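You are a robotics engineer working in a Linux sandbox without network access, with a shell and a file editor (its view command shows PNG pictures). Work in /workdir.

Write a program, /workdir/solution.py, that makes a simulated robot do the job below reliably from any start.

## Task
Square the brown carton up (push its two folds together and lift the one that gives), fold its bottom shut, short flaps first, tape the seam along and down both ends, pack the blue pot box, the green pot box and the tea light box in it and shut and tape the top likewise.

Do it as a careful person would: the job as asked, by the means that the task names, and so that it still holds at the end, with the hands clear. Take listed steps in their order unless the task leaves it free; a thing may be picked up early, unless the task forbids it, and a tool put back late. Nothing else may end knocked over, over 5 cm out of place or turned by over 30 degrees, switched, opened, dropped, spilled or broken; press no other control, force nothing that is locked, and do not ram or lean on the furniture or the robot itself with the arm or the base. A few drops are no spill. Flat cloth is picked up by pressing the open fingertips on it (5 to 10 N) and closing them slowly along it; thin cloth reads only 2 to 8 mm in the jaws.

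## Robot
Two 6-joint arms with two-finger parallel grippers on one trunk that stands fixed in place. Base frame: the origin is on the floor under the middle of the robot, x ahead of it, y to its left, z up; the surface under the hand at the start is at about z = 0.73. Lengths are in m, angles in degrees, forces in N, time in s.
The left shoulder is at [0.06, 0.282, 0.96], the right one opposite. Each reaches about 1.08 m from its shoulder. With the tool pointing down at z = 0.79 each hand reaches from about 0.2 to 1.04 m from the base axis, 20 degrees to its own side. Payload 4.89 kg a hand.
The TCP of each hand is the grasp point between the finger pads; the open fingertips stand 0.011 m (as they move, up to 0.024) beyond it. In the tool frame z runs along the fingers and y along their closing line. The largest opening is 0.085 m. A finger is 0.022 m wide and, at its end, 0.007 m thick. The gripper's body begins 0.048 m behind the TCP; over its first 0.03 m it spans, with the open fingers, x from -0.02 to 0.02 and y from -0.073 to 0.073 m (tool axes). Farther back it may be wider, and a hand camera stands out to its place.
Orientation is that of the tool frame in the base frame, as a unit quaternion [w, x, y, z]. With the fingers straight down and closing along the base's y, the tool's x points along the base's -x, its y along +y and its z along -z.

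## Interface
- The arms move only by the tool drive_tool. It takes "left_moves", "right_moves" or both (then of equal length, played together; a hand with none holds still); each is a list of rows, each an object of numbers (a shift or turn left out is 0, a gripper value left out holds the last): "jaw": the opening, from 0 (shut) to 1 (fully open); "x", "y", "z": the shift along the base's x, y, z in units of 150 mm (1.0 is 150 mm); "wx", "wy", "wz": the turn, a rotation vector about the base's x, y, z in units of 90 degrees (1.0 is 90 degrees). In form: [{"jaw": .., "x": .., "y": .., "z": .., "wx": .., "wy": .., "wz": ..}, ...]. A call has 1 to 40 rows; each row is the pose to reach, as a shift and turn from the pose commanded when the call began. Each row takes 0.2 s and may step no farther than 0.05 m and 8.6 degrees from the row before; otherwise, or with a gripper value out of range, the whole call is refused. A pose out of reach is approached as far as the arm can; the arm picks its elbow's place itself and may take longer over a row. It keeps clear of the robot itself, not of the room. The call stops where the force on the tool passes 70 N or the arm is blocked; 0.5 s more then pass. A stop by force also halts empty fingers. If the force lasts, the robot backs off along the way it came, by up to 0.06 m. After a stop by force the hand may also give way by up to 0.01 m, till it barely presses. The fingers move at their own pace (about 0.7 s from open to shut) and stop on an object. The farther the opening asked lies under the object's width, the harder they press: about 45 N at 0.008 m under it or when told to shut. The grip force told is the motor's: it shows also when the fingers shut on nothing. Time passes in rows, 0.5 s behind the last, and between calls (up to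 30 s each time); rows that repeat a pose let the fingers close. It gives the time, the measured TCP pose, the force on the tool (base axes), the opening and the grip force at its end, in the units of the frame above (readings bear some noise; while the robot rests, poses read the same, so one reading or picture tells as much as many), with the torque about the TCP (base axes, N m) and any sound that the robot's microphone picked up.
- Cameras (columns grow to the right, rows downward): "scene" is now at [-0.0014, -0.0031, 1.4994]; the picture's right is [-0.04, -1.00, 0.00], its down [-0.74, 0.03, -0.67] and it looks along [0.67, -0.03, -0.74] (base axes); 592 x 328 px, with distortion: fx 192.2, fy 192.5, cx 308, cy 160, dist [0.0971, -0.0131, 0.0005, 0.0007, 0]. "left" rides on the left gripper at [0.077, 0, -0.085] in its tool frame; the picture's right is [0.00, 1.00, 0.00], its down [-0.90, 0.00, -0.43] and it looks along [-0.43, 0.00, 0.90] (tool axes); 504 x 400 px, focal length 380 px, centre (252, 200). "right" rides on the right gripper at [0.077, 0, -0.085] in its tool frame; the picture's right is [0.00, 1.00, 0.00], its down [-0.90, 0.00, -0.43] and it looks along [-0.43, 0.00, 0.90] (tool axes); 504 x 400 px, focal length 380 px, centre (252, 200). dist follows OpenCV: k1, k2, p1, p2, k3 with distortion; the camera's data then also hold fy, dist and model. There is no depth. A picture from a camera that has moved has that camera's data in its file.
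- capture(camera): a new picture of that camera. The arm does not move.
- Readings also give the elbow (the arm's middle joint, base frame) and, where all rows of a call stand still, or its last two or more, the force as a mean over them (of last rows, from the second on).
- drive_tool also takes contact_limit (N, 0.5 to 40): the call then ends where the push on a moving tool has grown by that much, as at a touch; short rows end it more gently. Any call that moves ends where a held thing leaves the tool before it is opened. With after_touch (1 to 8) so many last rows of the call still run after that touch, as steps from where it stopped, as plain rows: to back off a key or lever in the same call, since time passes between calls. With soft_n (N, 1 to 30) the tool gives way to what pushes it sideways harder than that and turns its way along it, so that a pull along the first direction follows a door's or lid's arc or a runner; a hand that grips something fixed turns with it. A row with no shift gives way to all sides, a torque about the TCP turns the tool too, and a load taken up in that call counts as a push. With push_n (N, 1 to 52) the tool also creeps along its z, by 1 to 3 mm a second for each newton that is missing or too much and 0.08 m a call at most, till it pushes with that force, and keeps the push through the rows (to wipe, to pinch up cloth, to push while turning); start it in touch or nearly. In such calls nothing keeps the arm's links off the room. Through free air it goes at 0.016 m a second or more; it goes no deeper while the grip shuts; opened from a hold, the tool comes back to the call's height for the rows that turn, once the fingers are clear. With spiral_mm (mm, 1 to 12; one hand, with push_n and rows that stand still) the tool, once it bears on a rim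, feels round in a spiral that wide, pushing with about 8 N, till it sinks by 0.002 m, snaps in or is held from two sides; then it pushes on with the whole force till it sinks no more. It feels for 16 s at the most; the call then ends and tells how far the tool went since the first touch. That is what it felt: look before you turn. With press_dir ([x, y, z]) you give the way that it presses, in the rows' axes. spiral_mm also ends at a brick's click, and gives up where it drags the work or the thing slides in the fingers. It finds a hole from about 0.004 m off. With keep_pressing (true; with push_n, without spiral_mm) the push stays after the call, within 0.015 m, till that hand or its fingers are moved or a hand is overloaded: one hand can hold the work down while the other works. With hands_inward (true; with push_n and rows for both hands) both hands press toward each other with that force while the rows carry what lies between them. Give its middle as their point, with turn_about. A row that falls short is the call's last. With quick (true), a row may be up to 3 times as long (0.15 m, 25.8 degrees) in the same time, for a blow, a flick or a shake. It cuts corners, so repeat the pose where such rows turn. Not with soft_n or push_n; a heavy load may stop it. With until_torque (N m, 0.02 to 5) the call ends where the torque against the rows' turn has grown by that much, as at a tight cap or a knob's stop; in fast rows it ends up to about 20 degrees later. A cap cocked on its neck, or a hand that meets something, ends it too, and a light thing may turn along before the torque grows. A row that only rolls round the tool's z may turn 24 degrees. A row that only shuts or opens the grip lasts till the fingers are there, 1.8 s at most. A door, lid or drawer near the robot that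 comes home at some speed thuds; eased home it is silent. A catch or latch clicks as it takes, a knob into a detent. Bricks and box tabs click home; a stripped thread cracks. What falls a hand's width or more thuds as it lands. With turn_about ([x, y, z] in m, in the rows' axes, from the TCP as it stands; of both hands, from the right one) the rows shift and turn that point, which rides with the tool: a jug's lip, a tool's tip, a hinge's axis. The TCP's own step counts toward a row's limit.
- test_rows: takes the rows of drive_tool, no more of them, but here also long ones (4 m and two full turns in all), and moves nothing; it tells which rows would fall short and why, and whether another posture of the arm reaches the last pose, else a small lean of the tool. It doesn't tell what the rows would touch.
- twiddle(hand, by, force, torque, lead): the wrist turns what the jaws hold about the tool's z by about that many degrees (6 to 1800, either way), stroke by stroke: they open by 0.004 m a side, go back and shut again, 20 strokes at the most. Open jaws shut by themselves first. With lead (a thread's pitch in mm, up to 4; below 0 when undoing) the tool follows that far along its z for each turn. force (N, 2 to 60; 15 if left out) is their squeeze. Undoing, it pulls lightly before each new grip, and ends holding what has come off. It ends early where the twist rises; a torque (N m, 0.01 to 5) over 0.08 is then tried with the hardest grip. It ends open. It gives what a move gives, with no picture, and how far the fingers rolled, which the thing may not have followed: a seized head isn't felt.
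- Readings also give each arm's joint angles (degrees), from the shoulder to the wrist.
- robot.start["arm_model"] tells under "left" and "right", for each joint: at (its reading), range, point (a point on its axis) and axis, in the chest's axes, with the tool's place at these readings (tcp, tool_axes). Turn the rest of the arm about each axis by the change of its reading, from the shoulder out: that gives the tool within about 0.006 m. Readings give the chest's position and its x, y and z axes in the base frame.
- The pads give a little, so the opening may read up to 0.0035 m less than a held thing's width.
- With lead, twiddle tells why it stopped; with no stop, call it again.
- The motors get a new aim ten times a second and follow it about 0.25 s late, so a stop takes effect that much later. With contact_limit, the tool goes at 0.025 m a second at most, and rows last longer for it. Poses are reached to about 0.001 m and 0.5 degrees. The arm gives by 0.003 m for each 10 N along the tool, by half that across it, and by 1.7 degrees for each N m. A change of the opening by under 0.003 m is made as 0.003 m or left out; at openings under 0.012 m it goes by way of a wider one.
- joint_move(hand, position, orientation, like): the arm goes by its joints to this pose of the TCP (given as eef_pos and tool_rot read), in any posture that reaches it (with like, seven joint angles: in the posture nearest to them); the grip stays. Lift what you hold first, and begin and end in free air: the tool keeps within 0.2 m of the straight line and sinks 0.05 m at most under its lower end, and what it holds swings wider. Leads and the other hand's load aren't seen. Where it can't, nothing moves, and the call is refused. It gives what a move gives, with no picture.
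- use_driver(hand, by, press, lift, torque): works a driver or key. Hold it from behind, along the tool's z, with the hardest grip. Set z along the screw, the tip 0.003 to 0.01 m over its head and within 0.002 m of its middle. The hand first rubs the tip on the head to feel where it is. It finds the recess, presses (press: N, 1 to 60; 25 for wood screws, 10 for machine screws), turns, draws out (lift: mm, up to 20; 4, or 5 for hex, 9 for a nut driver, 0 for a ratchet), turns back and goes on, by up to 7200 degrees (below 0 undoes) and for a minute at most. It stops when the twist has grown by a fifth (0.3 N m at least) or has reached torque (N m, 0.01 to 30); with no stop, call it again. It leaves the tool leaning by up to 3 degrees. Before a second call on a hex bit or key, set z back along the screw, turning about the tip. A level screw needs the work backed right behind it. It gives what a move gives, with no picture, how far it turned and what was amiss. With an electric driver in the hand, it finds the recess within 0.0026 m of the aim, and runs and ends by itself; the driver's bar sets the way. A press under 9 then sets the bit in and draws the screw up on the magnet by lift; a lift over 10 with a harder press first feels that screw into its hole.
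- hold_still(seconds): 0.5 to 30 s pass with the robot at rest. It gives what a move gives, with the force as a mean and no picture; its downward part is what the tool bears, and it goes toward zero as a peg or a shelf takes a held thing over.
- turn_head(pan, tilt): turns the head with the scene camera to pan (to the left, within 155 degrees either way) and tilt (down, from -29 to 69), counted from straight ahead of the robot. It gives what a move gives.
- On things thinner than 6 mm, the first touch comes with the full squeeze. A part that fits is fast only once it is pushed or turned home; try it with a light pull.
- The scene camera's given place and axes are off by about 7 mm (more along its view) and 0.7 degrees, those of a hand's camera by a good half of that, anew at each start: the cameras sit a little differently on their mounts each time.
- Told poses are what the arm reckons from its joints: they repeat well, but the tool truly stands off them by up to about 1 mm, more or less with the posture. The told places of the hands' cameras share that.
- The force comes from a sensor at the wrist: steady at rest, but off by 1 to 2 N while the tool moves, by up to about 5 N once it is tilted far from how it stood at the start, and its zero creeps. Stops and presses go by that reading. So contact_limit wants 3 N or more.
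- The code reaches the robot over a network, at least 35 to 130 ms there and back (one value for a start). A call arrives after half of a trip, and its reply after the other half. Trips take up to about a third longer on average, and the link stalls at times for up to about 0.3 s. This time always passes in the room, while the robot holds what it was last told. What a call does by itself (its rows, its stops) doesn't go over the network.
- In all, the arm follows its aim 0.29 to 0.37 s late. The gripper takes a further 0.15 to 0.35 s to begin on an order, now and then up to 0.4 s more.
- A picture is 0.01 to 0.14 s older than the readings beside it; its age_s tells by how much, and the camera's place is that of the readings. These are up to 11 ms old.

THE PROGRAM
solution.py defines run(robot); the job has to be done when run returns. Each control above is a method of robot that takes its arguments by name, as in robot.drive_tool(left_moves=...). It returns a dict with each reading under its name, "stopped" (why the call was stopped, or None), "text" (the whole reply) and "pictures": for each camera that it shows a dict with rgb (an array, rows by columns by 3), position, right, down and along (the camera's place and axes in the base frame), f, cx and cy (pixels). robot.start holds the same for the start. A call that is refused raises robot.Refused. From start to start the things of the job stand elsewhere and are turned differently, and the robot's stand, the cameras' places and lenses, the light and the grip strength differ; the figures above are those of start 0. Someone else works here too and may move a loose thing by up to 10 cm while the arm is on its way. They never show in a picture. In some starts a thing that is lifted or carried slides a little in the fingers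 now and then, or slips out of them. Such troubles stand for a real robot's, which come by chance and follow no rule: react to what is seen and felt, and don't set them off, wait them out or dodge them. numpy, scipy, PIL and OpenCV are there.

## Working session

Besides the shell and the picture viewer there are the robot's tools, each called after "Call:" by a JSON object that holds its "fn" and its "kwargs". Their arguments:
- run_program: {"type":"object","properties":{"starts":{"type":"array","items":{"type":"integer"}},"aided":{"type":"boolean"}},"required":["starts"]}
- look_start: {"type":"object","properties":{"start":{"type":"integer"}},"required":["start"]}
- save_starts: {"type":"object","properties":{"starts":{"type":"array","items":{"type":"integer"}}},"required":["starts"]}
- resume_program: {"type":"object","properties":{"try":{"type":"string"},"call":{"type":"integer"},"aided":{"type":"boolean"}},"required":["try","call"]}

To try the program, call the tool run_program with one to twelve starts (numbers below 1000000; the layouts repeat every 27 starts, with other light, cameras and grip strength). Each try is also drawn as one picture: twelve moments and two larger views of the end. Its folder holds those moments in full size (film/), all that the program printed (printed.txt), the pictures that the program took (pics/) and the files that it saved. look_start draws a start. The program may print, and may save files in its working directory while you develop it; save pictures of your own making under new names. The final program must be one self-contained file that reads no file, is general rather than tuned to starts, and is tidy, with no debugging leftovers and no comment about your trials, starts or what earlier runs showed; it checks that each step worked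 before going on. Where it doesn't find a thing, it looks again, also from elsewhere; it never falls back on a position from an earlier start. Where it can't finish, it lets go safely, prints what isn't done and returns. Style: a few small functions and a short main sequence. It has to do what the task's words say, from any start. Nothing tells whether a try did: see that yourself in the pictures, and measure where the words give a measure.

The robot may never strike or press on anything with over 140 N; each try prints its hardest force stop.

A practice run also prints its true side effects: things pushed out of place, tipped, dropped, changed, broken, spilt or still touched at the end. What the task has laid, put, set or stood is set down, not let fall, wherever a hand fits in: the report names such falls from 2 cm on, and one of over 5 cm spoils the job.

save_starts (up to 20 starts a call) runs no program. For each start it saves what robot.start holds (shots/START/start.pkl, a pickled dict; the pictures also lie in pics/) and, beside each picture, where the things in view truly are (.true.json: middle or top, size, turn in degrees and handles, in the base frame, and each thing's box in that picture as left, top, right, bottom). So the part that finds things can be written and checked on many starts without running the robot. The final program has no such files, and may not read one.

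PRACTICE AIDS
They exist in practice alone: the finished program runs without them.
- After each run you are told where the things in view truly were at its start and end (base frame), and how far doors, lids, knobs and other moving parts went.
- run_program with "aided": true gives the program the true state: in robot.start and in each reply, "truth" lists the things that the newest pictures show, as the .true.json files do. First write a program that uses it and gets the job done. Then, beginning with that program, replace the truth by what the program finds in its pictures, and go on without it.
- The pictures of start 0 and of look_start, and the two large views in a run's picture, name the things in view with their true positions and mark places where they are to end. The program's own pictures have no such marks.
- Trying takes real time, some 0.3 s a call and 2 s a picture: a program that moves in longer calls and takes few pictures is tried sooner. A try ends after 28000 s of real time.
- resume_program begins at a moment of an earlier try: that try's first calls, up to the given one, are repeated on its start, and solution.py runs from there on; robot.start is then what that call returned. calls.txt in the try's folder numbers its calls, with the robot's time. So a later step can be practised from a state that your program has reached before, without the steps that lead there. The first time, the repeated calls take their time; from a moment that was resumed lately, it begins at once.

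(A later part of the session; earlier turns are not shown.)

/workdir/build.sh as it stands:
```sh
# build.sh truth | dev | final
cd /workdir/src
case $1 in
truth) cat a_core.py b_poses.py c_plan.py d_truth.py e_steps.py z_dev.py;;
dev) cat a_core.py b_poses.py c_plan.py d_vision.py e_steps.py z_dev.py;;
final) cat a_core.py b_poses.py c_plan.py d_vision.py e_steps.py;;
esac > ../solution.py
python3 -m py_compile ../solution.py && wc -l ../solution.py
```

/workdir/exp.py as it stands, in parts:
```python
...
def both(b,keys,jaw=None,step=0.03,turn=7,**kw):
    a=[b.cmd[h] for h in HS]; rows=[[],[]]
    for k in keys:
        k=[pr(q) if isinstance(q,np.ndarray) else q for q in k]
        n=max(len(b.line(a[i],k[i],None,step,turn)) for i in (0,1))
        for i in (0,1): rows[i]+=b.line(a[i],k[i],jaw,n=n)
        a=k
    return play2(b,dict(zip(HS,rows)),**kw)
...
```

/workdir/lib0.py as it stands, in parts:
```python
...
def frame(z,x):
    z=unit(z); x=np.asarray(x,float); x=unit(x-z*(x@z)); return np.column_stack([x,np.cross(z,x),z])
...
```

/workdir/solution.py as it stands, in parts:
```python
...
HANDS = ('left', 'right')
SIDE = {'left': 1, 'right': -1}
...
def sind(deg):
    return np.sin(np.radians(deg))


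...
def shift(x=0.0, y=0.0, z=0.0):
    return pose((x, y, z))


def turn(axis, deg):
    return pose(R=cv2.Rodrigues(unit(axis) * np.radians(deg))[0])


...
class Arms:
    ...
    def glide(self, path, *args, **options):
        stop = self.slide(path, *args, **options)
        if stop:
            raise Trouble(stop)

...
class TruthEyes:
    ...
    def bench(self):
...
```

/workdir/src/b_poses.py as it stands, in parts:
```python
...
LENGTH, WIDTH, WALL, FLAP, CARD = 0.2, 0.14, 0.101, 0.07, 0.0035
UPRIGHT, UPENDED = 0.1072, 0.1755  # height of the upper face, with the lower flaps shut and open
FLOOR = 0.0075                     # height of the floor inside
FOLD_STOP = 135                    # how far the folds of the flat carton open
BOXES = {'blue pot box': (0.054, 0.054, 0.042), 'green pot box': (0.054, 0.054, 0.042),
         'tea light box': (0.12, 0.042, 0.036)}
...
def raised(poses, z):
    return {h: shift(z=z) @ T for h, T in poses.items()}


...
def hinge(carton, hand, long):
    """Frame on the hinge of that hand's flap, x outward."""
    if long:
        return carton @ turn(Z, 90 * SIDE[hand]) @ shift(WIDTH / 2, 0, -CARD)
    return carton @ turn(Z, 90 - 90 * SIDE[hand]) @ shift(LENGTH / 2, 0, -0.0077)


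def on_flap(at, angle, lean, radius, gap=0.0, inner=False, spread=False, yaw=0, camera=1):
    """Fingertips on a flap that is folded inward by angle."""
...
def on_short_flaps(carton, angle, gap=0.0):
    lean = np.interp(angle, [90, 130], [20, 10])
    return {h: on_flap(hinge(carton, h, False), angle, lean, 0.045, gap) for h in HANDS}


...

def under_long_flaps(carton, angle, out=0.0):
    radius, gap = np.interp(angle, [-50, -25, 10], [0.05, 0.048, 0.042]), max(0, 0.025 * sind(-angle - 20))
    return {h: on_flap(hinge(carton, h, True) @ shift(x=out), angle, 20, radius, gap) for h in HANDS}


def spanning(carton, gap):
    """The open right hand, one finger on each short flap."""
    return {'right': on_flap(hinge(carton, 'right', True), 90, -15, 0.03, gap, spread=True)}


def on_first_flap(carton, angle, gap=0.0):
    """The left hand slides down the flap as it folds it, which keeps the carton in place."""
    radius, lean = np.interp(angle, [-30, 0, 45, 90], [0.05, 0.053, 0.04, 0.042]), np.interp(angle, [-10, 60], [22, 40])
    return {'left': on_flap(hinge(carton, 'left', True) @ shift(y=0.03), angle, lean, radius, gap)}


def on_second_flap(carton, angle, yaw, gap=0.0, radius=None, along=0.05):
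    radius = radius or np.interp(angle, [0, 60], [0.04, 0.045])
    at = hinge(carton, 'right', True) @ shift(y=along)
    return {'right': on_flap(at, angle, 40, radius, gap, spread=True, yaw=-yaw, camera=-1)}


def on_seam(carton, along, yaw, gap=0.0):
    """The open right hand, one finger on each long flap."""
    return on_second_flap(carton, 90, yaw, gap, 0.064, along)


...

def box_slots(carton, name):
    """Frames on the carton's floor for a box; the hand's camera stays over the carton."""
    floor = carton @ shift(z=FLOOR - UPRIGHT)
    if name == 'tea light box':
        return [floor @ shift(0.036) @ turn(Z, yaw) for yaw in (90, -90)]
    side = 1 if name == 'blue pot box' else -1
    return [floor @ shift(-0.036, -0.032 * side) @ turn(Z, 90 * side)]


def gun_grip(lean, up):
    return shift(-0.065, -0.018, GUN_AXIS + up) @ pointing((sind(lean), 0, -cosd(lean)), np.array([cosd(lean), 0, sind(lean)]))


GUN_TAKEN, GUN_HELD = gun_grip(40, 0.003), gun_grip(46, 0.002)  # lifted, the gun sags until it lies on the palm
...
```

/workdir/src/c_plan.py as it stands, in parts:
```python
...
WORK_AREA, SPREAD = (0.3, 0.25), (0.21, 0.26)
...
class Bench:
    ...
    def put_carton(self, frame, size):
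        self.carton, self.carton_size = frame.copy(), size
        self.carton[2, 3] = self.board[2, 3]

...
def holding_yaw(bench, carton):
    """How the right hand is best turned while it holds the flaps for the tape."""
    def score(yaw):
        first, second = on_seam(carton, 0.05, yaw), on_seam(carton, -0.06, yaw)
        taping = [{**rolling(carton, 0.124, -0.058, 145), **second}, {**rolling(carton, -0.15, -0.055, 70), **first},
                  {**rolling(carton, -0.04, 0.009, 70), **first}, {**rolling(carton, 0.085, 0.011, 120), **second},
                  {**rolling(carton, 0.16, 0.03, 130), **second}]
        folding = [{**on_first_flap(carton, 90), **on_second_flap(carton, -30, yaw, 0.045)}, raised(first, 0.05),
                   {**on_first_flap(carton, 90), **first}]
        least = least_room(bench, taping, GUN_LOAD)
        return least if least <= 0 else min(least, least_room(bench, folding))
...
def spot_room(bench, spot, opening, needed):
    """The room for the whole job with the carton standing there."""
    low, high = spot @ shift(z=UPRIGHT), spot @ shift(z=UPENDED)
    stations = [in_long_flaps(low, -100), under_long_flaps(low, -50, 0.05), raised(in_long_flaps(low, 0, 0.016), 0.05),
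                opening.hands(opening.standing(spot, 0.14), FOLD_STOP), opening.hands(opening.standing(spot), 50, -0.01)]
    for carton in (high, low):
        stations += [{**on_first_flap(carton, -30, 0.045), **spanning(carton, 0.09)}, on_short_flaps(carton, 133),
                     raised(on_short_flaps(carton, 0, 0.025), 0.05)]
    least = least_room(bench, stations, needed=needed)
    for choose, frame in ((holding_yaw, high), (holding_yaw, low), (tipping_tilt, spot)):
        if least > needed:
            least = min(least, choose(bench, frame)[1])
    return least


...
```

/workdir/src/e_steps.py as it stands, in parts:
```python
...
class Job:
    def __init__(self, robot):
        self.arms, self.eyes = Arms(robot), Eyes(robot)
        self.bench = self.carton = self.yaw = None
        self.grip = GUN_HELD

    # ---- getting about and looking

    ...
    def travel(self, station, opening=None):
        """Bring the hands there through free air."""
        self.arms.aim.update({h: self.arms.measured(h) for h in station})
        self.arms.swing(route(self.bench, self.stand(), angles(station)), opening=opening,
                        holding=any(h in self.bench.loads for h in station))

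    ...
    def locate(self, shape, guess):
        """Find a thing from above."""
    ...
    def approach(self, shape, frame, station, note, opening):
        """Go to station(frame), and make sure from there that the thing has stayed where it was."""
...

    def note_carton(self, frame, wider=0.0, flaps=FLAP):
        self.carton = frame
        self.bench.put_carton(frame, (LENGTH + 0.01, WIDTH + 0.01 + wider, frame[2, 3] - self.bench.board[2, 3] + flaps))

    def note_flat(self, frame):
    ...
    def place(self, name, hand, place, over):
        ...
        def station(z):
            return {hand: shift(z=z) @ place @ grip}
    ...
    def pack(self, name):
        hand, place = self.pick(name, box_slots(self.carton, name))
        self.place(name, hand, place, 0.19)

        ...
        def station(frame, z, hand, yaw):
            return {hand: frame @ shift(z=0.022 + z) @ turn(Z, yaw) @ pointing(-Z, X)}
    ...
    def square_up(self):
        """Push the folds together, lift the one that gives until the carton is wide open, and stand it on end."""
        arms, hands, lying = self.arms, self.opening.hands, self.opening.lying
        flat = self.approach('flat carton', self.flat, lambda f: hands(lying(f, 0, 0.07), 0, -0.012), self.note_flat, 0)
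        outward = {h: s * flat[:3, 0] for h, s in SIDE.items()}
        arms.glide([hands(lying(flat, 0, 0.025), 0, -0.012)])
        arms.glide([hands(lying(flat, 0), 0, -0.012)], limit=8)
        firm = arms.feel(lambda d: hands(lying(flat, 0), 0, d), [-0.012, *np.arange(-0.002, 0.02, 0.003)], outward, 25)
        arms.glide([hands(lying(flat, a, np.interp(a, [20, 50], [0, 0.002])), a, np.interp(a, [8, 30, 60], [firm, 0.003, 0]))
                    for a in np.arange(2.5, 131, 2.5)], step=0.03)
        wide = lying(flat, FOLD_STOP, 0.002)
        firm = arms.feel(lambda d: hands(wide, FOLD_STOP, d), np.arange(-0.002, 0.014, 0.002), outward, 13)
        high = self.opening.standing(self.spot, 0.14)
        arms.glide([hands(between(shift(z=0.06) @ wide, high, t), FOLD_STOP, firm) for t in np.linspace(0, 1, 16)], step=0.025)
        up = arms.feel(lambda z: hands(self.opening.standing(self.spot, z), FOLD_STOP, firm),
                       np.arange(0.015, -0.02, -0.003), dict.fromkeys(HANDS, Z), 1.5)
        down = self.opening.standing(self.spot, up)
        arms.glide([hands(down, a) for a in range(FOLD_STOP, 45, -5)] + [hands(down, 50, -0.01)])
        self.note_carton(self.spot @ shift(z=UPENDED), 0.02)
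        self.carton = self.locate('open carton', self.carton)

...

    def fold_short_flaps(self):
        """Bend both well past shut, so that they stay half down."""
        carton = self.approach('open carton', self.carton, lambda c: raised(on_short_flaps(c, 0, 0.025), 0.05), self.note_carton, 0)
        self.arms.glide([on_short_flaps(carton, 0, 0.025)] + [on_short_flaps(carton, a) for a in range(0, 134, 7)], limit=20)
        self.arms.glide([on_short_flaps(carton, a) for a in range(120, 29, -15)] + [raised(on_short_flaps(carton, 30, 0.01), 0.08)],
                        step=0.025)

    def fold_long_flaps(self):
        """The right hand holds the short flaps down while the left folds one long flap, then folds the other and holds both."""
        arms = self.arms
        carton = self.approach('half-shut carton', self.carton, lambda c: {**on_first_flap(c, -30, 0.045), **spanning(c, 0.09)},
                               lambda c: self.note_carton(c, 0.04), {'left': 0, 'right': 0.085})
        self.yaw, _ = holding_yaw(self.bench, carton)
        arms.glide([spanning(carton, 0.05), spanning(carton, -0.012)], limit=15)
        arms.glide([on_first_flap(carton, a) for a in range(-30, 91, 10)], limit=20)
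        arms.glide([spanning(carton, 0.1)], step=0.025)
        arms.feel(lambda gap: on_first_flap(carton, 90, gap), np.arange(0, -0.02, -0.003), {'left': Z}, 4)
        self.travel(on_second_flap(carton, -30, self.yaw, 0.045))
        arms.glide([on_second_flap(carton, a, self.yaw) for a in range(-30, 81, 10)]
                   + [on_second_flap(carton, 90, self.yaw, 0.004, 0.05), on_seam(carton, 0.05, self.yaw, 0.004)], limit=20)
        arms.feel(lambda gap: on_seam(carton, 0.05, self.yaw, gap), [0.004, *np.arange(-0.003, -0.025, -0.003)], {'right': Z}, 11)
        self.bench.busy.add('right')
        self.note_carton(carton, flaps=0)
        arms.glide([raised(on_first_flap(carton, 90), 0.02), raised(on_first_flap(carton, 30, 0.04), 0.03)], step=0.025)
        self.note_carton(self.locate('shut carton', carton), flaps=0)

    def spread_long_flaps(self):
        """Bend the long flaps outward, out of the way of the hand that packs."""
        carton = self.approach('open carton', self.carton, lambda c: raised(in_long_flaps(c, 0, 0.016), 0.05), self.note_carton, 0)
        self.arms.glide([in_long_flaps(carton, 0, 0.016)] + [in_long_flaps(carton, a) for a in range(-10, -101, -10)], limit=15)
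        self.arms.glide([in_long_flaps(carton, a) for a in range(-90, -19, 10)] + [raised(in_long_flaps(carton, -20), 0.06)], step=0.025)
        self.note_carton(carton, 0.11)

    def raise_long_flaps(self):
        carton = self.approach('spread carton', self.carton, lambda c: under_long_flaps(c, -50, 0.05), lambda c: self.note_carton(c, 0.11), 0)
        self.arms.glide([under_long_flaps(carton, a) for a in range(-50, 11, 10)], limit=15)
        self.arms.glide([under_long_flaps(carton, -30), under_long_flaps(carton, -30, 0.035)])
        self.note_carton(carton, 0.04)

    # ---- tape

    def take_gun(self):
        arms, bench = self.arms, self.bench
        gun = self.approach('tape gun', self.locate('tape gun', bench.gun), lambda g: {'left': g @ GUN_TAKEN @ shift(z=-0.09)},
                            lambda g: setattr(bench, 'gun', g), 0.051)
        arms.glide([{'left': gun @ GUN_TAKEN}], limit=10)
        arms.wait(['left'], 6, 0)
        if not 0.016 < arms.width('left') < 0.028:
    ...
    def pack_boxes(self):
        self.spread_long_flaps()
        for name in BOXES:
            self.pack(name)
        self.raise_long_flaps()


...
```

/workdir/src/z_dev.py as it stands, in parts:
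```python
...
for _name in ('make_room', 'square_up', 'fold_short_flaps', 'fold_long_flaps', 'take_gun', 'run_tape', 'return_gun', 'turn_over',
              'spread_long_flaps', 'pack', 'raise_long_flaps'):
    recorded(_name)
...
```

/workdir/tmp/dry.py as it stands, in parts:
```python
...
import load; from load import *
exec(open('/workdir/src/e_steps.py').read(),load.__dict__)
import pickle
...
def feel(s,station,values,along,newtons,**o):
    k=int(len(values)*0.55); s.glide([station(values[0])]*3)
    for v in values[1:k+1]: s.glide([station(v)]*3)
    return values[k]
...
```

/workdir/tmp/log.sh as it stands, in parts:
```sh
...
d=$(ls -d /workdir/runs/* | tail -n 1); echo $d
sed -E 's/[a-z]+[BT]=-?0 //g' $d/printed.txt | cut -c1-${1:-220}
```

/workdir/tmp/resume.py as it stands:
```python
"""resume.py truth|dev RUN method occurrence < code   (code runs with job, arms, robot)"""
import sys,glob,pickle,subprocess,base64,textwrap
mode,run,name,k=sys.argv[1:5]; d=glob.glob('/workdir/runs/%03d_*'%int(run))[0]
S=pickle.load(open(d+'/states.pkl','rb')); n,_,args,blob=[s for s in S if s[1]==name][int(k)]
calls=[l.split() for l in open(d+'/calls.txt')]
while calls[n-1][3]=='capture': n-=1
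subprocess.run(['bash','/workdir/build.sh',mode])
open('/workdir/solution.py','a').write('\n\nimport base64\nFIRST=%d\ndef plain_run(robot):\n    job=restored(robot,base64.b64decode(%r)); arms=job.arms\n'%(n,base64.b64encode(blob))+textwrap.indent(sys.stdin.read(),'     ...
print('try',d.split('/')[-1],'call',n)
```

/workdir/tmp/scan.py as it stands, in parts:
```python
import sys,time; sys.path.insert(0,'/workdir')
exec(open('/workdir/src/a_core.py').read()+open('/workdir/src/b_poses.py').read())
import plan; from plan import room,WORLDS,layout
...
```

```bash
cd /workdir; for r in 016 017 018 029 032; do echo == $r; sed -E 's/[a-z]+[BT]=-?0 //g' runs/${r}_start4/printed.txt | cut -c1-190 | head -48; done
```

```text
== 016
 | backB=1 backW=82 leftW=97 rightW=97 | ([0.546, 0.188, 0.863], -148.0, 90) ([0.583, 0.127, 0.908], -148.0)
[0.591 0.132 0.863] [-0.848  -0.5299  0.    ]
at L [0.6985, 0.1999, 0.9778] [-0.2, 0.6, 0.3] R [0.4841, 0.0647, 0.9776] [-1.4, 0.0, -0.1]  
phi 30 L [0.6729, 0.1837, 0.9774] [4.0, 3.2, 0.3] R [0.5104, 0.0813, 0.9778] [-5.4, -1.8, 0.8]  
 | backB=1 backW=90 leftB=28 leftW=90 rightB=28 rightW=90 | ([0.553, 0.193, 0.863], -148.0, 90) None
phi 60 L [0.6525, 0.1709, 0.9612] [3.2, 2.3, 2.4] R [0.53, 0.0935, 0.9613] [-4.1, -2.1, 2.4]  
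 | backB=1 backW=90 leftB=58 leftW=90 rightB=58 rightW=90 | ([0.553, 0.193, 0.863], -148.0, 90) None
phi 90 L [0.6453, 0.1666, 0.943] [2.1, 2.9, 4.8] R [0.5381, 0.0986, 0.9433] [-4.1, -1.6, 5.1]  
 | backB=1 backW=90 leftB=82 leftW=90 rightB=82 rightW=90 | ([0.553, 0.193, 0.863], -148.0, 90) None
phi 110 L [0.6437, 0.165, 0.9302] [0.0, 1.5, 5.1] R [0.5386, 0.0988, 0.9302] [-2.7, -0.6, 4.6]  
 | backW=90 leftB=102 leftW=90 rightB=102 rightW=90 | ([0.553, 0.193, 0.863], -148.0, 90) None
phi 130 L [0.6462, 0.1666, 0.9162] [-0.3, -0.3, 4.6] R [0.5362, 0.0974, 0.9168] [-0.7, 0.5, 4.9]  
 | backW=90 leftB=122 leftW=90 rightB=122 rightW=90 | ([0.553, 0.193, 0.863], -148.0, 90) None
off L [0.6517, 0.1705, 1.04] [-0.1, 0.3, -0.1] R [0.5305, 0.0936, 1.041] [-0.7, 0.3, -0.1]  
 | backB=1 backW=90 leftB=62 leftW=90 rightB=62 rightW=90 | ([0.553, 0.193, 0.863], -148.0, 90) ([0.591, 0.132, 0.908], -148.0)
[0.591 0.132 0.863] [-0.848  -0.5299  0.    ]
at L [0.5368, 0.2181, 0.9743] [0.6, -0.5, 0.1] R [0.6453, 0.0462, 0.9747] [-0.1, 0.2, -1.3]  
phi 30 L [0.5459, 0.2055, 0.9748] [-29.7, 44.1, 5.0] R [0.6421, 0.0537, 0.9767] [28.7, -45.5, -0.3]  
 | backB=6 backW=90 frontB=6 leftB=62 leftW=89 rightB=62 rightW=89 | ([0.556, 0.19, 0.863], -148.0, 90) ([0.595, 0.13, 0.909], -148.0)
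phi 60 L [0.5468, 0.2051, 0.9749] [-1.0, 2.3, 0.5] R [0.6437, 0.0521, 0.9762] [2.1, -3.4, -0.6] stopped in row 3 (left hand): the force on the tool passed i 
 | backB=6 backW=90 frontB=6 leftB=62 leftW=89 rightB=62 rightW=89 | ([0.557, 0.19, 0.863], -148.0, 90) ([0.596, 0.129, 0.908], -148.0)
phi 80 L [0.5489, 0.2044, 0.9748] [-7.0, 7.2, 5.8] R [0.6453, 0.0515, 0.9761] [3.6, -6.9, 0.8] stopped in row 3 (left hand): the force on the tool passed i 
 | backB=6 backT=1 backW=90 frontB=6 leftB=62 leftW=89 rightB=62 rightW=89 | ([0.56, 0.189, 0.863], -148.0, 90) ([0.598, 0.128, 0.908], -148.0)
phi 90 L [0.5467, 0.2088, 0.9748] [-15.0, 20.6, 0.3] R [0.6422, 0.0562, 0.9755] [12.3, -22.7, 15.3] stopped in row 3 (left hand): the force on the tool passed i 
 | backB=6 backT=-1 backW=90 frontB=6 leftB=62 leftW=89 rightB=62 rightW=89 | ([0.558, 0.192, 0.864], -148.0, 90) ([0.596, 0.131, 0.908], -148.0)
off L [0.5557, 0.1997, 0.9739] [-2.3, 3.6, 2.0] R [0.6515, 0.0461, 0.976] [1.2, -3.4, 0.4] stopped in row 3 (left hand): the force on the tool passed i 
 | backB=6 backT=2 backW=90 frontB=6 frontT=-1 leftB=63 leftW=89 rightB=62 rightW=89 | ([0.566, 0.184, 0.863], -148.0, 90) ([0.604, 0.123, 0.908], -148.0)
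== 017
 | backB=1 backW=82 leftW=97 rightW=97 | ([0.546, 0.188, 0.863], -148.0, 90) ([0.583, 0.127, 0.908], -148.0)
[0.591 0.132 0.863] [-0.848  -0.5299  0.    ]
at L [0.698, 0.1991, 0.9783] [-0.4, 0.4, 0.1] R [0.4837, 0.0642, 0.9778] [-1.7, -0.1, 0.0]  
phi 120 L [0.6447, 0.1658, 0.9228] [0.0, 0.8, 5.0] R [0.5379, 0.0986, 0.9235] [-0.9, -0.2, 4.3]  
 | backW=90 leftB=114 leftW=90 rightB=111 rightW=90 | ([0.551, 0.192, 0.863], -148.0, 90) None
phi 130 L [0.644, 0.165, 0.9155] [-1.2, -0.4, 4.1] R [0.5385, 0.0989, 0.9164] [0.9, 1.5, 3.3]  
 | backW=89 leftB=124 leftW=90 rightB=120 rightW=90 | ([0.551, 0.192, 0.863], -148.0, 90) None
phi 137 L [0.6442, 0.1655, 0.9116] [-0.5, -0.4, 4.1] R [0.5382, 0.0985, 0.9121] [0.2, 0.9, 4.1]  
 | backB=1 backW=90 leftB=131 leftW=90 rightB=127 rightW=90 | ([0.551, 0.192, 0.863], -148.0, 90) None
phi 144 L [0.6454, 0.1661, 0.907] [-2.1, -1.1, 3.3] R [0.537, 0.0979, 0.9078] [1.2, 1.2, 4.1]  
 | backB=1 backW=90 leftB=138 leftW=90 rightB=133 rightW=90 | ([0.551, 0.192, 0.863], -148.0, 90) None
phi 151 L [0.6469, 0.1667, 0.903] [-2.4, -0.8, 3.2] R [0.5353, 0.097, 0.9033] [2.5, 0.8, 3.7]  
 | backB=1 backW=89 leftB=145 leftW=90 rightB=141 rightW=90 | ([0.551, 0.192, 0.863], -148.0, 90) None
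phi 158 L [0.6502, 0.1685, 0.8991] [-2.5, -1.2, 3.0] R [0.532, 0.095, 0.8995] [1.6, 0.9, 2.8]  
 | backB=1 backW=89 leftB=153 leftW=90 rightB=148 rightW=90 | ([0.551, 0.192, 0.863], -148.0, 90) None
phi 165 L [0.6532, 0.1708, 0.8951] [-2.0, -2.0, 2.4] R [0.5282, 0.0925, 0.8956] [1.3, 1.6, 2.8]  
 | backB=1 backW=89 leftB=160 leftW=90 rightB=156 rightW=90 | ([0.551, 0.192, 0.863], -148.0, 90) None
phi 172 L [0.6579, 0.1741, 0.8927] [-2.4, -1.8, 2.0] R [0.5247, 0.09, 0.8927] [2.3, 1.3, 2.9]  
 | backB=1 backW=89 leftB=168 leftW=90 rightB=163 rightW=90 | ([0.551, 0.192, 0.863], -148.0, 90) None
phi 179 L [0.6611, 0.1762, 0.8908] [-5.7, -2.1, 3.8] R [0.5202, 0.0873, 0.8905] [3.6, 2.3, 2.2]  
 | backB=1 backW=90 leftB=172 leftW=89 rightB=172 rightW=89 | ([0.553, 0.193, 0.863], -148.0, 90) None
phi 186 L [0.6624, 0.1758, 0.8909] [-18.7, -9.9, 9.1] R [0.5201, 0.0862, 0.8906] [16.7, 11.4, 1.0]  
 | backB=1 backT=1 backW=90 leftB=172 leftW=89 rightB=172 rightW=89 | ([0.553, 0.192, 0.863], -148.0, 90) None
off L [0.6516, 0.1705, 1.0399] [0.1, 0.5, -0.3] R [0.5306, 0.0937, 1.0406] [-1.1, -0.8, -0.3]  
 | backB=1 backW=90 leftB=99 leftW=89 rightB=98 rightW=89 | ([0.554, 0.193, 0.863], -149.0, 90) ([0.591, 0.132, 0.908], -149.0)
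== 018
 | backB=1 backW=90 leftB=99 leftW=89 rightB=98 rightW=89 | ([0.554, 0.193, 0.863], -149.0, 90) ([0.591, 0.132, 0.908], -149.0)
[0.591  0.1315 0.863 ] [-0.8572 -0.515   0.    ]
at L [0.5386, 0.2178, 0.9747] [0.7, -0.8, 0.2] R [0.6431, 0.0446, 0.9745] [0.1, 0.2, -1.3]  
phi 30 L [0.5541, 0.1938, 0.9732] [-3.1, 5.6, 0.4] R [0.629, 0.0693, 0.974] [3.3, -5.7, -0.5]  
 | backB=29 backW=90 frontB=25 leftB=99 leftW=89 rightB=98 rightW=89 | ([0.555, 0.192, 0.865], -148.0, 90) ([0.593, 0.13, 0.909], -148.0)
phi 60 L [0.5643, 0.177, 0.9601] [-2.1, 5.4, 3.7] R [0.6189, 0.0856, 0.9612] [2.9, -6.1, 3.1]  
 | backB=56 backW=90 frontB=50 leftB=99 leftW=89 rightB=98 rightW=89 | ([0.557, 0.189, 0.863], -148.0, 90) None
phi 80 L [0.5671, 0.1721, 0.9536] [-4.2, 4.7, 9.2] R [0.6159, 0.0916, 0.9524] [1.3, -5.1, 4.5]  
 | backB=73 backT=1 backW=90 frontB=64 leftB=99 leftW=89 rightB=98 rightW=89 | ([0.557, 0.189, 0.863], -148.0, 90) None
phi 92 L [0.5687, 0.1697, 0.9468] [-2.3, 4.2, 9.2] R [0.6143, 0.094, 0.9467] [2.6, -3.0, 4.4]  
 | backB=82 backT=1 backW=90 frontB=79 leftW=89 rightB=98 rightW=89 | ([0.557, 0.188, 0.863], -148.0, 90) ([0.594, 0.127, 0.908], -148.0)
 | backB=40 backT=2 backW=90 frontB=79 frontT=-1 leftB=99 leftW=89 rightB=98 rightW=89 | ([0.558, 0.187, 0.863], -148.0, 90) ([0.595, 0.126, 0.908], -148.0)
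hold L [0.5689, 0.169, 0.9465] [-0.3, 1.7, 8.1] R [0.6312, 0.1329, 0.9503] [0.4, -1.8, 4.8]  
 | backB=87 backT=1 backW=90 frontB=80 leftW=89 rightB=98 rightW=89 | ([0.557, 0.188, 0.863], -148.0, 90) ([0.595, 0.126, 0.908], -148.0)
press L [0.5689, 0.169, 0.9465] [-0.3, 2.0, 8.1] R [0.631, 0.1331, 0.9477] [-1.0, -2.2, 5.3]  
 | backB=90 backT=1 backW=90 frontB=80 leftW=89 rightB=98 rightW=89 | ([0.557, 0.188, 0.863], -148.0, 90) ([0.595, 0.126, 0.908], -148.0)
press L [0.5688, 0.1693, 0.9465] [-0.8, 2.8, 8.1] R [0.6312, 0.1329, 0.9466] [-0.5, -3.0, 7.4]  
 | backB=90 backT=1 backW=90 frontB=80 leftW=89 rightB=98 rightW=89 | ([0.557, 0.188, 0.863], -148.0, 90) ([0.595, 0.127, 0.908], -148.0)
press L [0.5686, 0.1693, 0.9462] [-1.4, 3.7, 7.1] R [0.6315, 0.1323, 0.9452] [1.9, -2.8, 7.2]  
 | backB=90 backT=1 backW=90 frontB=81 leftW=89 rightB=98 rightW=89 | ([0.557, 0.188, 0.863], -148.0, 90) ([0.594, 0.127, 0.908], -148.0)
press L [0.5686, 0.1693, 0.9462] [-1.1, 3.4, 7.5] R [0.631, 0.1326, 0.9414] [0.9, -1.9, 4.5]  
 | backB=90 backT=1 backW=90 frontB=81 leftW=89 rightB=98 rightW=89 | ([0.557, 0.188, 0.863], -148.0, 90) ([0.594, 0.127, 0.908], -148.0)
press L [0.5686, 0.1692, 0.9462] [-1.1, 2.8, 7.4] R [0.6312, 0.1334, 0.939] [0.7, -1.0, 3.6]  
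 | backB=90 backT=1 backW=90 frontB=81 leftW=89 rightB=98 rightW=89 | ([0.557, 0.188, 0.863], -148.0, 90) ([0.595, 0.127, 0.908], -148.0)
press L [0.5687, 0.169, 0.9462] [-0.8, 2.5, 7.4] R [0.6307, 0.1336, 0.9367] [-0.4, -1.2, 3.8]  
 | backB=90 backT=1 backW=90 frontB=81 leftW=89 rightB=98 rightW=89 | ([0.557, 0.188, 0.863], -148.0, 90) ([0.595, 0.127, 0.908], -148.0)
press L [0.5687, 0.1689, 0.9458] [-0.1, 2.2, 6.4] R [0.6308, 0.1335, 0.9354] [-0.7, -1.9, 4.5]  
 | backB=90 backT=1 backW=90 frontB=82 leftW=89 rightB=98 rightW=89 | ([0.557, 0.188, 0.863], -148.0, 90) ([0.595, 0.127, 0.908], -148.0)
press L [0.569, 0.1689, 0.9455] [-0.1, 2.3, 5.6] R [0.6311, 0.1334, 0.9345] [-0.5, -3.0, 5.8]  
 | backB=90 backT=1 backW=90 frontB=82 leftW=89 rightB=98 rightW=89 | ([0.557, 0.188, 0.863], -148.0, 90) ([0.595, 0.127, 0.908], -148.0)
left off L [0.5258, 0.2392, 1.0546] [0.6, -0.9, 0.4] R [0.6307, 0.1342, 0.9346] [-0.9, -0.2, 7.0]  
 | backB=90 backW=90 frontB=82 leftW=89 rightB=98 rightW=89 | ([0.557, 0.189, 0.863], -148.0, 90) ([0.594, 0.128, 0.908], -148.0)
pre left [0.6661, 0.3427, 0.982] F [0.8, -1.0, 0.4] M [0.13, 0.1, -0.01] w 0.0516 0.1 q [-18, 10, 0, 114, 142, 57, -175]   
shut left [0.6996, 0.3033, 0.9204] F [0.7, -0.3, 0.5] M [0.07, 0.12, -0.03] w 0.0 19.7 q [-13, 21, 0, 113, 153, 59, -169]   
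up left [0.6992, 0.3032, 1.22] F [1.0, -0.5, 0.2] M [0.08, 0.11, -0.06] w 0.0 19.3 q [-13, 5, 0, 84, 109, 59, -169]   
 | backB=90 backW=90 frontB=82 leftB=99 leftW=89 rightB=98 rightW=89 | ([0.557, 0.189, 0.863], -148.0, 90) ([0.594, 0.128, 0.908], -148.0)
== 029
in L [0.5602, 0.1636, 0.9102] F[0.6, -0.3, 0.7] e0.7/0.2 w0.000 R [0.6282, 0.0958, 0.9105] F[0.4, 0.8, 0.2] e0.2/0.4 w0.000  
 | backB=91 backW=90 frontB=91 leftB=99 leftW=90 rightB=98 rightW=90 | ([0.645, 0.079, 0.794], -135.0, 90) 
splay -40 L [0.5286, 0.195, 0.9097] F[6.1, -6.2, 1.4] e2.4/0.9 w0.000 R [0.6594, 0.0656, 0.9092] F[-6.6, 6.7, -0.1] e2.9/0.7 w0.000  
 | backB=91 backT=-34 backW=90 frontB=91 frontT=-30 leftB=99 leftW=90 rightB=98 rightW=90 | ([0.646, 0.079, 0.794], -135.0, 90) 
splay -70 L [0.514, 0.2099, 0.8948] F[4.1, -3.6, 4.3] e2.5/0.7 w0.000 R [0.6741, 0.0508, 0.8949] F[-4.5, 4.9, 4.4] e2.8/0.4 w0.000  
 | backB=91 backT=-65 backW=90 frontB=91 frontT=-62 leftB=99 leftW=90 rightB=98 rightW=90 | ([0.646, 0.078, 0.794], -135.0, 90) 
splay -100 L [0.5089, 0.2149, 0.8687] F[1.7, -2.0, 5.2] e2.4/0.3 w0.000 R [0.68, 0.0447, 0.8692] F[-1.2, 2.9, 4.9] e3.0/0.2 w0.000  
 | backB=91 backT=-95 backW=90 frontB=91 frontT=-95 leftB=99 leftW=90 rightB=98 rightW=90 | ([0.646, 0.078, 0.794], -135.0, 90) 
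 | backB=91 backT=-47 backW=90 frontB=91 frontT=-47 leftB=99 leftW=90 rightB=98 rightW=90 | ([0.646, 0.078, 0.794], -135.0, 90) 
grip R [0.5047, -0.2444, 0.7891] F[0.3, 0.6, 1.3] e0.5/0.1 w0.054  
6.6
weight [-0.6 -0.5 -1.2]
 | backB=91 backT=-47 backW=90 frontB=91 frontT=-47 leftB=99 leftW=90 rightW=90 | ([0.646, 0.078, 0.794], -135.0, 90) 
0.13 [-0.3536  0.2121 -0.7   ]  0.1 [-0.495   0.2121 -0.9   ]  0.07 [-0.2121 -0.3536 -0.3   ]  0.04 [-0.2828 -0.7071 -0.2   ]  0.012 [-0.     -0.4243 -1.1   ]  0.008 [-0.3536 -0.7778  0.8   
 | backB=91 backT=-47 backW=90 frontB=91 frontT=-47 leftW=90 rightB=95 rightW=90 | ([0.646, 0.078, 0.794], -135.0, 90) 
blue pot box [(array([-0.0198, -0.0325, -0.0752]), 136.0, 17), (array([-0.2927,  0.1202, -0.0862]), 87.0, 0), (array([-0.2864,  0.0318, -0.0892]), 59.0, 0)]
grip R [0.3019, 0.008, 0.7893] F[-0.2, -0.1, 0.6] e0.3/0.3 w0.054  
6.9
weight [-0.6  0.5 -1.3]
 | backB=91 backT=-47 backW=90 frontT=-47 leftB=97 leftW=90 rightW=90 | ([0.646, 0.078, 0.794], -135.0, 90) 
0.13 [ 0.7778  0.0707 -0.3   ]  0.1 [ 0.2121 -0.495   0.3   ]  0.07 [ 0.8485 -0.2828 -0.6   ]  0.04 [ 0.2828 -0.1414 -0.1   ]  0.012 [ 0.3536 -0.0707 -0.3   ]  0.008 [ 0.7778 -0.6364 -0.5   
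 | backB=91 backT=-47 backW=90 frontB=91 frontT=-47 leftB=97 leftW=90 rightB=92 rightW=90 | ([0.646, 0.078, 0.794], -135.0, 90) 
green pot box [(array([-0.0226, -0.0325, -0.0772]), 137.0, 12), (array([-0.0247,  0.0318, -0.0762]), 136.0, 13), (array([-0.2864,  0.0318, -0.0892]), 59.0, 0)]
grip R [0.3836, -0.0243, 0.7832] F[0.1, -0.2, 0.8] e0.9/0.4 w0.042  
6.2
weight [-0.5  0.5 -1.2]
 | backT=-47 backW=90 frontT=-47 leftB=97 leftW=90 rightW=90 | ([0.646, 0.078, 0.794], -135.0, 90) 
0.13 [-0.5657  0.4243 -0.6   ]  0.1 [-0.2828  0.2828 -0.7   ]  0.07 [-0.3536  0.2121 -0.5   ]  0.04 [-0.3536  0.495  -0.1   ]  0.012 [ 1.2021  0.2121 12.    ]  
 | backB=90 backT=-47 backW=90 frontB=90 frontT=-47 leftB=91 leftW=90 rightB=91 rightW=90 | ([0.646, 0.078, 0.794], -135.0, 90) 
tea light box [(array([-0.0226, -0.0325, -0.0782]), 137.0, 9), (array([-0.0247,  0.0318, -0.0782]), 135.0, 10), (array([ 0.0297, -0.    , -0.0802]), -43.0, 8)]
== 032
unsplay0 L [0.5299, 0.1936, 0.9177] F[-1.2, 1.6, -1.1] e0.9/0.2 w0.000 R [0.6611, 0.0633, 0.9185] F[2.0, -1.5, -2.1] e0.8/0.2 w0.000  
 | backW=90 frontT=-2 leftB=91 leftW=90 rightB=91 rightW=90 | ([0.647, 0.078, 0.797], -135.0, 91) 
unsplay L [0.5362, 0.1866, 0.9198] F[-1.2, 1.2, -0.5] e1.2/0.3 w0.000 R [0.6538, 0.0705, 0.92] F[2.0, -0.9, -1.4] e0.4/0.1 w0.000  
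 | backT=9 backW=90 frontT=10 leftB=91 leftW=90 rightB=91 rightW=90 | ([0.647, 0.078, 0.794], -135.0, 90) 
 | backT=-10 backW=90 frontT=-8 leftB=91 leftW=90 rightB=91 rightW=90 | ([0.647, 0.078, 0.794], -135.0, 90) 
short L [0.6397, 0.1731, 0.8458] F[-0.3, 0.2, 4.5] e2.4/0.3 w0.000 R [0.5515, 0.0847, 0.8457] F[0.2, 0.3, 5.1] e2.3/0.2 w0.000  
 | backT=-10 backW=90 frontT=-9 leftB=90 leftT=124 leftW=90 rightB=90 rightT=126 rightW=90 | ([0.647, 0.079, 0.794], -135.0, 90) 
 | backT=-10 backW=90 frontT=-9 leftB=90 leftT=64 leftW=90 rightB=90 rightT=64 rightW=90 | ([0.647, 0.079, 0.794], -135.0, 90) 
free L [0.4749, 0.2073, 0.8904] F[1.1, -0.9, 0.4] e0.5/0.4 w0.000 R [0.6216, 0.1022, 0.912] F[0.2, -0.3, 1.4] e0.9/0.3 w0.085  
span R [0.6212, 0.1027, 0.8516] F[1.1, -0.1, 4.5] e1.1/0.3 w0.085  
 | backT=-10 backW=90 frontT=-9 leftB=90 leftT=95 leftW=90 rightB=90 rightT=95 rightW=90 | ([0.647, 0.079, 0.794], -135.0, 90) 
A0 L [0.5048, 0.1768, 0.9173] F[0.6, 0.6, 0.0] e0.7/0.2 w0.000 R [0.6212, 0.1027, 0.8514] F[1.0, -0.1, 4.4] e0.9/0.3 w0.085  
 | backW=90 frontT=-9 leftB=90 leftT=95 leftW=90 rightB=90 rightT=95 rightW=90 | ([0.647, 0.079, 0.794], -135.0, 90) 
A20 L [0.5182, 0.1633, 0.9117] F[0.2, 0.8, 1.9] e1.3/0.4 w0.000 R [0.6212, 0.1027, 0.8514] F[1.1, -0.1, 4.3] e0.9/0.3 w0.085  
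 | backT=18 backW=90 frontT=-9 leftB=90 leftT=95 leftW=90 rightB=90 rightT=95 rightW=90 | ([0.647, 0.079, 0.794], -135.0, 90) 
A40 L [0.5292, 0.153, 0.9004] F[0.5, 0.7, 4.0] e1.4/0.5 w0.000 R [0.6212, 0.1026, 0.8513] F[1.2, 0.0, 4.2] e0.9/0.3 w0.085  
 | backT=38 backW=90 frontT=-9 leftB=90 leftT=95 leftW=90 rightB=90 rightT=96 rightW=90 | ([0.647, 0.079, 0.794], -135.0, 90) 
A60 L [0.5361, 0.146, 0.8913] F[-3.1, 2.3, 5.9] e2.5/0.3 w0.000 R [0.6212, 0.1025, 0.8513] F[1.2, -0.3, 4.4] e0.9/0.3 w0.085  
 | backT=52 backW=90 frontT=-9 leftB=90 leftT=95 leftW=90 rightB=90 rightT=96 rightW=90 | ([0.647, 0.079, 0.794], -135.0, 90) 
A90 L [0.5426, 0.1401, 0.8773] F[-2.0, 2.3, 6.7] e3.2/0.3 w0.000 R [0.6212, 0.1025, 0.8513] F[1.6, -0.5, 3.8] e0.9/0.3 w0.085  
 | backT=82 backW=90 frontT=-9 leftB=90 leftT=95 leftW=90 rightB=90 rightT=96 rightW=90 | ([0.647, 0.078, 0.794], -135.0, 90) 
 | backT=82 backW=90 frontT=-9 leftB=90 leftT=89 leftW=90 rightB=90 rightT=89 rightW=90 | ([0.647, 0.078, 0.794], -135.0, 90) 
pressA L [0.5433, 0.1395, 0.8749] F[-0.2, 2.6, 7.3] e3.4/0.3 w0.000  
pressA L [0.5434, 0.1393, 0.8724] F[0.3, 2.3, 10.3] e3.8/0.5 w0.000  
 | backT=90 backW=90 frontT=-9 leftB=90 leftT=90 leftW=90 rightB=90 rightT=90 rightW=90 | ([0.648, 0.078, 0.794], -135.0, 90) 
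B- L [0.5435, 0.139, 0.8723] F[0.7, 1.2, 10.6] e3.7/0.6 w0.000 R [0.7273, 0.0645, 0.8643] F[-0.5, 0.1, -1.1] e0.2/0.3 w0.085  
 | backT=90 backW=90 frontT=-9 leftB=90 leftT=90 leftW=90 rightB=90 rightT=90 rightW=90 | ([0.648, 0.078, 0.794], -135.0, 90) 
B0 L [0.5435, 0.139, 0.8723] F[0.7, 0.8, 10.4] e3.7/0.6 w0.000 R [0.7037, 0.0878, 0.8943] F[0.3, -1.1, -2.8] e0.7/0.2 w0.085  
 | backT=90 backW=90 leftB=90 leftT=90 leftW=90 rightB=90 rightT=90 rightW=90 | ([0.648, 0.078, 0.794], -135.0, 90) 
B40 L [0.5435, 0.1389, 0.8723] F[0.4, 1.3, 10.5] e3.7/0.6 w0.000 R [0.6741, 0.1177, 0.8998] F[2.3, -2.1, -0.7] e1.4/0.1 w0.085  
 | backT=90 backW=90 frontT=38 leftB=90 leftT=90 leftW=90 rightB=90 rightT=90 rightW=90 | ([0.648, 0.078, 0.794], -135.0, 90) 
B80 L [0.5434, 0.139, 0.8723] F[0.7, 1.1, 10.6] e3.7/0.6 w0.000 R [0.6537, 0.137, 0.8757] F[1.1, -3.6, 2.3] e2.3/0.3 w0.086  
 | backT=90 backW=90 frontT=73 leftB=90 leftT=90 leftW=90 rightB=90 rightT=90 rightW=90 | ([0.648, 0.078, 0.794], -135.0, 90) 
hop L [0.5434, 0.139, 0.8723] F[0.8, 1.5, 9.8] e3.7/0.6 w0.000 R [0.638, 0.1542, 0.8707] F[0.5, -0.2, 2.5] e2.1/0.3 w0.086  
 | backT=90 backW=90 frontT=79 leftB=90 leftT=90 leftW=90 rightB=90 rightT=90 rightW=90 | ([0.648, 0.078, 0.794], -135.0, 90) 
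press R [0.6376, 0.1542, 0.8679] F[-1.2, 1.2, 4.2] e3.3/0.5 w0.086  
press R [0.6381, 0.1546, 0.8647] F[-1.6, 1.9, 4.4] e3.1/0.6 w0.086  
press R [0.6379, 0.1548, 0.8624] F[-0.3, 0.6, 5.3] e3.9/0.5 w0.086  
press R [0.6378, 0.1549, 0.8618] F[-0.8, 0.5, 10.5] e6.2/0.3 w0.086  
press R [0.6378, 0.1549, 0.8616] F[-1.8, 0.4, 15.6] e9.0/0.4 w0.086  
left off L [0.4836, 0.1977, 0.9861] F[1.4, -0.5, 0.1] e0.6/0.5 w0.000 R [0.6379, 0.1549, 0.8616] F[-1.7, -0.1, 16.2] e9.0/0.4 w0.086  
 | backB=90 backT=90 backW=90 frontT=90 leftB=90 leftT=90 leftW=90 rightB=90 rightT=90 rightW=90 | ([0.648, 0.078, 0.794], -135.0, 90) 
```

```bash
cd /workdir; tail -n 22 runs/017_start4/solution.py | cut -c1-200; python3 - <<'EOF'
s=open('src/b_poses.py').read()
s=s.replace("FLOOR = 0.0075                     # height of the floor inside","FLOOR = 0.004                      # height of the floor inside, between the short flaps")
s=s.replace("lean = np.interp(angle, [90, 130], [20, 10])","lean = np.interp(angle, [100, 150], [20, 0])")
a=s.index('def under_long_flaps'); b=s.index('def on_second_flap')
s=s[:a]+'''def on_long_flaps(carton, angle, out=0.0, down=0.0):
    """The hands push against each other, beside the middle, which leaves room for the right hand to hold the seam."""
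    radius, lean = np.interp(angle, [-50, -25, 10], [0.05, 0.048, 0.044]), np.interp(angle, [10, 80], [20, 40])
    gap = max(0, 0.025 * sind(-angle - 20)) - down
    return {h: on_flap(hinge(carton @ shift(-0.03), h, True) @ shift(x=out), angle, lean, radius, gap) for h in HANDS}


def only(hand, station):
    return {hand: station[hand]}


'''+s[b:]
a=s.index('def box_slots'); b=s.index('def gun_grip')
s=s[:a]+'''def box_slots(carton, name):
    """Frames for a box in the carton. They are stacked across its middle, where the short flaps swing past."""
    floor = carton @ shift(z=FLOOR - UPRIGHT)
    if name == 'tea light box':
        return [floor @ shift(z=BOXES['blue pot box'][2]) @ turn(Z, yaw) for yaw in (90, -90)]
    side = 1 if name == 'blue pot box' else -1
    return [floor @ shift(y=-0.032 * side) @ turn(Z, 90 * side)]


'''+s[b:]
open('src/b_poses.py','w').write(s)
s=open('src/c_plan.py').read()
s=s.replace('''        folding = [{**on_first_flap(carton, 90), **on_second_flap(carton, -30, yaw, 0.045)}, raised(first, 0.05),
                   {**on_first_flap(carton, 90), **first}]''','''        shut = on_long_flaps(carton, 90)
        folding = [{**shut, **on_second_flap(carton, -20, yaw, 0.035)}, raised(first, 0.05), {**shut, **first}]''')
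s=s.replace("under_long_flaps(low, -50, 0.05)","on_long_flaps(low, -50, 0.05)")
s=s.replace('''[{**on_first_flap(carton, -30, 0.045), **spanning(carton, 0.09)}, on_short_flaps(carton, 133),''','''[on_long_flaps(carton, 0, 0.045), on_long_flaps(carton, 90), on_short_flaps(carton, 120), on_short_flaps(carton, 150),''')
open('src/c_plan.py','w').write(s)
s=open('src/e_steps.py').read()
a=s.index('    def fold_short_flaps'); b=s.index('    def spread_long_flaps')
s=s[:a]+'''    def fold_short_flaps(self):
        """Bend both in as far as they go, so that they stay shut when they spring back."""
        arms = self.arms
        carton = self.approach(self.shape('open carton'), self.carton, lambda c: raised(on_short_flaps(c, 0, 0.025), 0.05), self.note_carton, 0)
        arms.glide([on_short_flaps(carton, 0, 0.025)] + [on_short_flaps(carton, a) for a in range(0, 162, 7)], limit=20)
        end = arms.feel(lambda a: on_short_flaps(carton, a), np.arange(165, 198, 4), {h: -s * carton[:3, 0] for h, s in SIDE.items()}, 3)
        arms.glide([on_short_flaps(carton, a) for a in np.linspace(end, 70, 10)] + [raised(on_short_flaps(carton, 70), 0.08)], step=0.025)

    def fold_long_flaps(self):
        """Fold both; the left hand keeps one down while the right hand turns, and then holds both."""
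        arms, first = self.arms, -50 if self.spread else 0
        carton = self.approach(self.shape('half-shut carton'), self.carton, lambda c: on_long_flaps(c, first, 0.045), self.note_carton, 0)
        self.yaw, _ = holding_yaw(self.bench, carton)
        arms.glide([on_long_flaps(carton, a) for a in range(first, 91, 10)], limit=20)
        self.spread = False
        self.note_carton(carton)
        arms.feel(lambda down: only('left', on_long_flaps(carton, 90, down=down)), np.arange(0, 0.025, 0.003), {'left': Z}, 4)
        arms.glide([only('right', on_long_flaps(carton, a, out)) for a, out in ((70, 0), (50, 0), (30, 0), (10, 0.035))], step=0.025)
        self.travel(on_second_flap(carton, -20, self.yaw, 0.035))
        arms.glide([on_second_flap(carton, a, self.yaw) for a in range(10, 81, 10)]
                   + [on_second_flap(carton, 90, self.yaw, 0.004, 0.05), on_seam(carton, 0.05, self.yaw, 0.004)], limit=20)
        arms.feel(lambda gap: on_seam(carton, 0.05, self.yaw, gap), [0.004, *np.arange(-0.003, -0.025, -0.003)], {'right': Z}, 11)
        self.bench.busy.add('right')
        self.note_carton(carton, flaps=0)
        arms.glide([only('left', raised(on_long_flaps(carton, a, out), z)) for a, out, z in ((90, 0, 0.02), (60, 0.04, 0.03))], step=0.025)
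        self.note_carton(self.locate('shut carton', carton), flaps=0)

'''+s[b:]
a=s.index('    def raise_long_flaps'); b=s.index('    # ---- tape')
s=s[:a]+s[b:]
s=s.replace("        self.note_carton(carton, 0.11)\n","        self.spread = True\n        self.note_carton(carton)\n").replace("        self.raise_long_flaps()\n","")
s=s.replace('''    def note_carton(self, frame, wider=0.0, flaps=FLAP):
        self.carton = frame
        self.bench.put_carton(frame, (LENGTH + 0.01, WIDTH + 0.01 + wider, frame[2, 3] - self.bench.board[2, 3] + flaps))
''','''    def shape(self, name):
        return name + ' spread' * self.spread

    def note_carton(self, frame, flaps=FLAP):
        self.carton, footprint = frame, SPREAD if self.spread else (LENGTH + 0.01, WIDTH + 0.02)
        self.bench.put_carton(frame, (*footprint, frame[2, 3] - self.bench.board[2, 3] + flaps))
''')
s=s.replace("self.note_carton(self.spot @ shift(z=UPENDED), 0.02)","self.note_carton(self.spot @ shift(z=UPENDED))").replace("        self.grip = GUN_HELD\n\n","        self.grip, self.spread = GUN_HELD, False\n\n")
s=s.replace("self.place(name, hand, place, 0.19)","self.place(name, hand, place, self.carton[2, 3] + FLAP + 0.02 - place[2, 3])")
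open('src/e_steps.py','w').write(s)
s=open('src/z_dev.py').read()
s=s.replace(", 'raise_long_flaps'","")
open('src/z_dev.py','w').write(s)
EOF
python3 tmp/dry.py 4 0; bash build.sh truth
```

```text
import sys; sys.path.insert(0,'/workdir')
from exp import *
def run(robot):
    b=Bot(robot); T=state(b)
    c,u=standing(T); v=np.cross(Z,u); print(c,u)
    both(b,[[(b.cmd[h][0]+Z*0.17,b.cmd[h][1]) for h in HS]])
    K=fold_pair(b,c,u,0.1,c[2]+0.0475,120,20)
    c=c+Z*0.0475
    def K2(phi): return [flap_hand(c+s*u*0.1,s*u,phi,0.045,np.interp(phi,[120,150],[20,0])) for s in (-1,1)]
    for p in range(130,190,7):
        both(b,[K2(p-4),K2(p)]); fs(b,'phi %d'%p); state(b)
        if np.linalg.norm(b.last['left_force'])>15: break
    b.cap('left')
    both(b,[K2(q) for q in range(p-10,70,-10)]+[K(60,0,0.08)]); fs(b,'off'); T=state(b)
start 4 calls 293 pics 34 sim 610 s cpu 8 
      pack_boxes>pack>place>travel (-0.0, 'right load block5')
start 0 calls 337 pics 39 sim 699 s cpu 11 
      pack_boxes>pack>place>travel (-0.0, 'left load block5')
1116 ../solution.py
```

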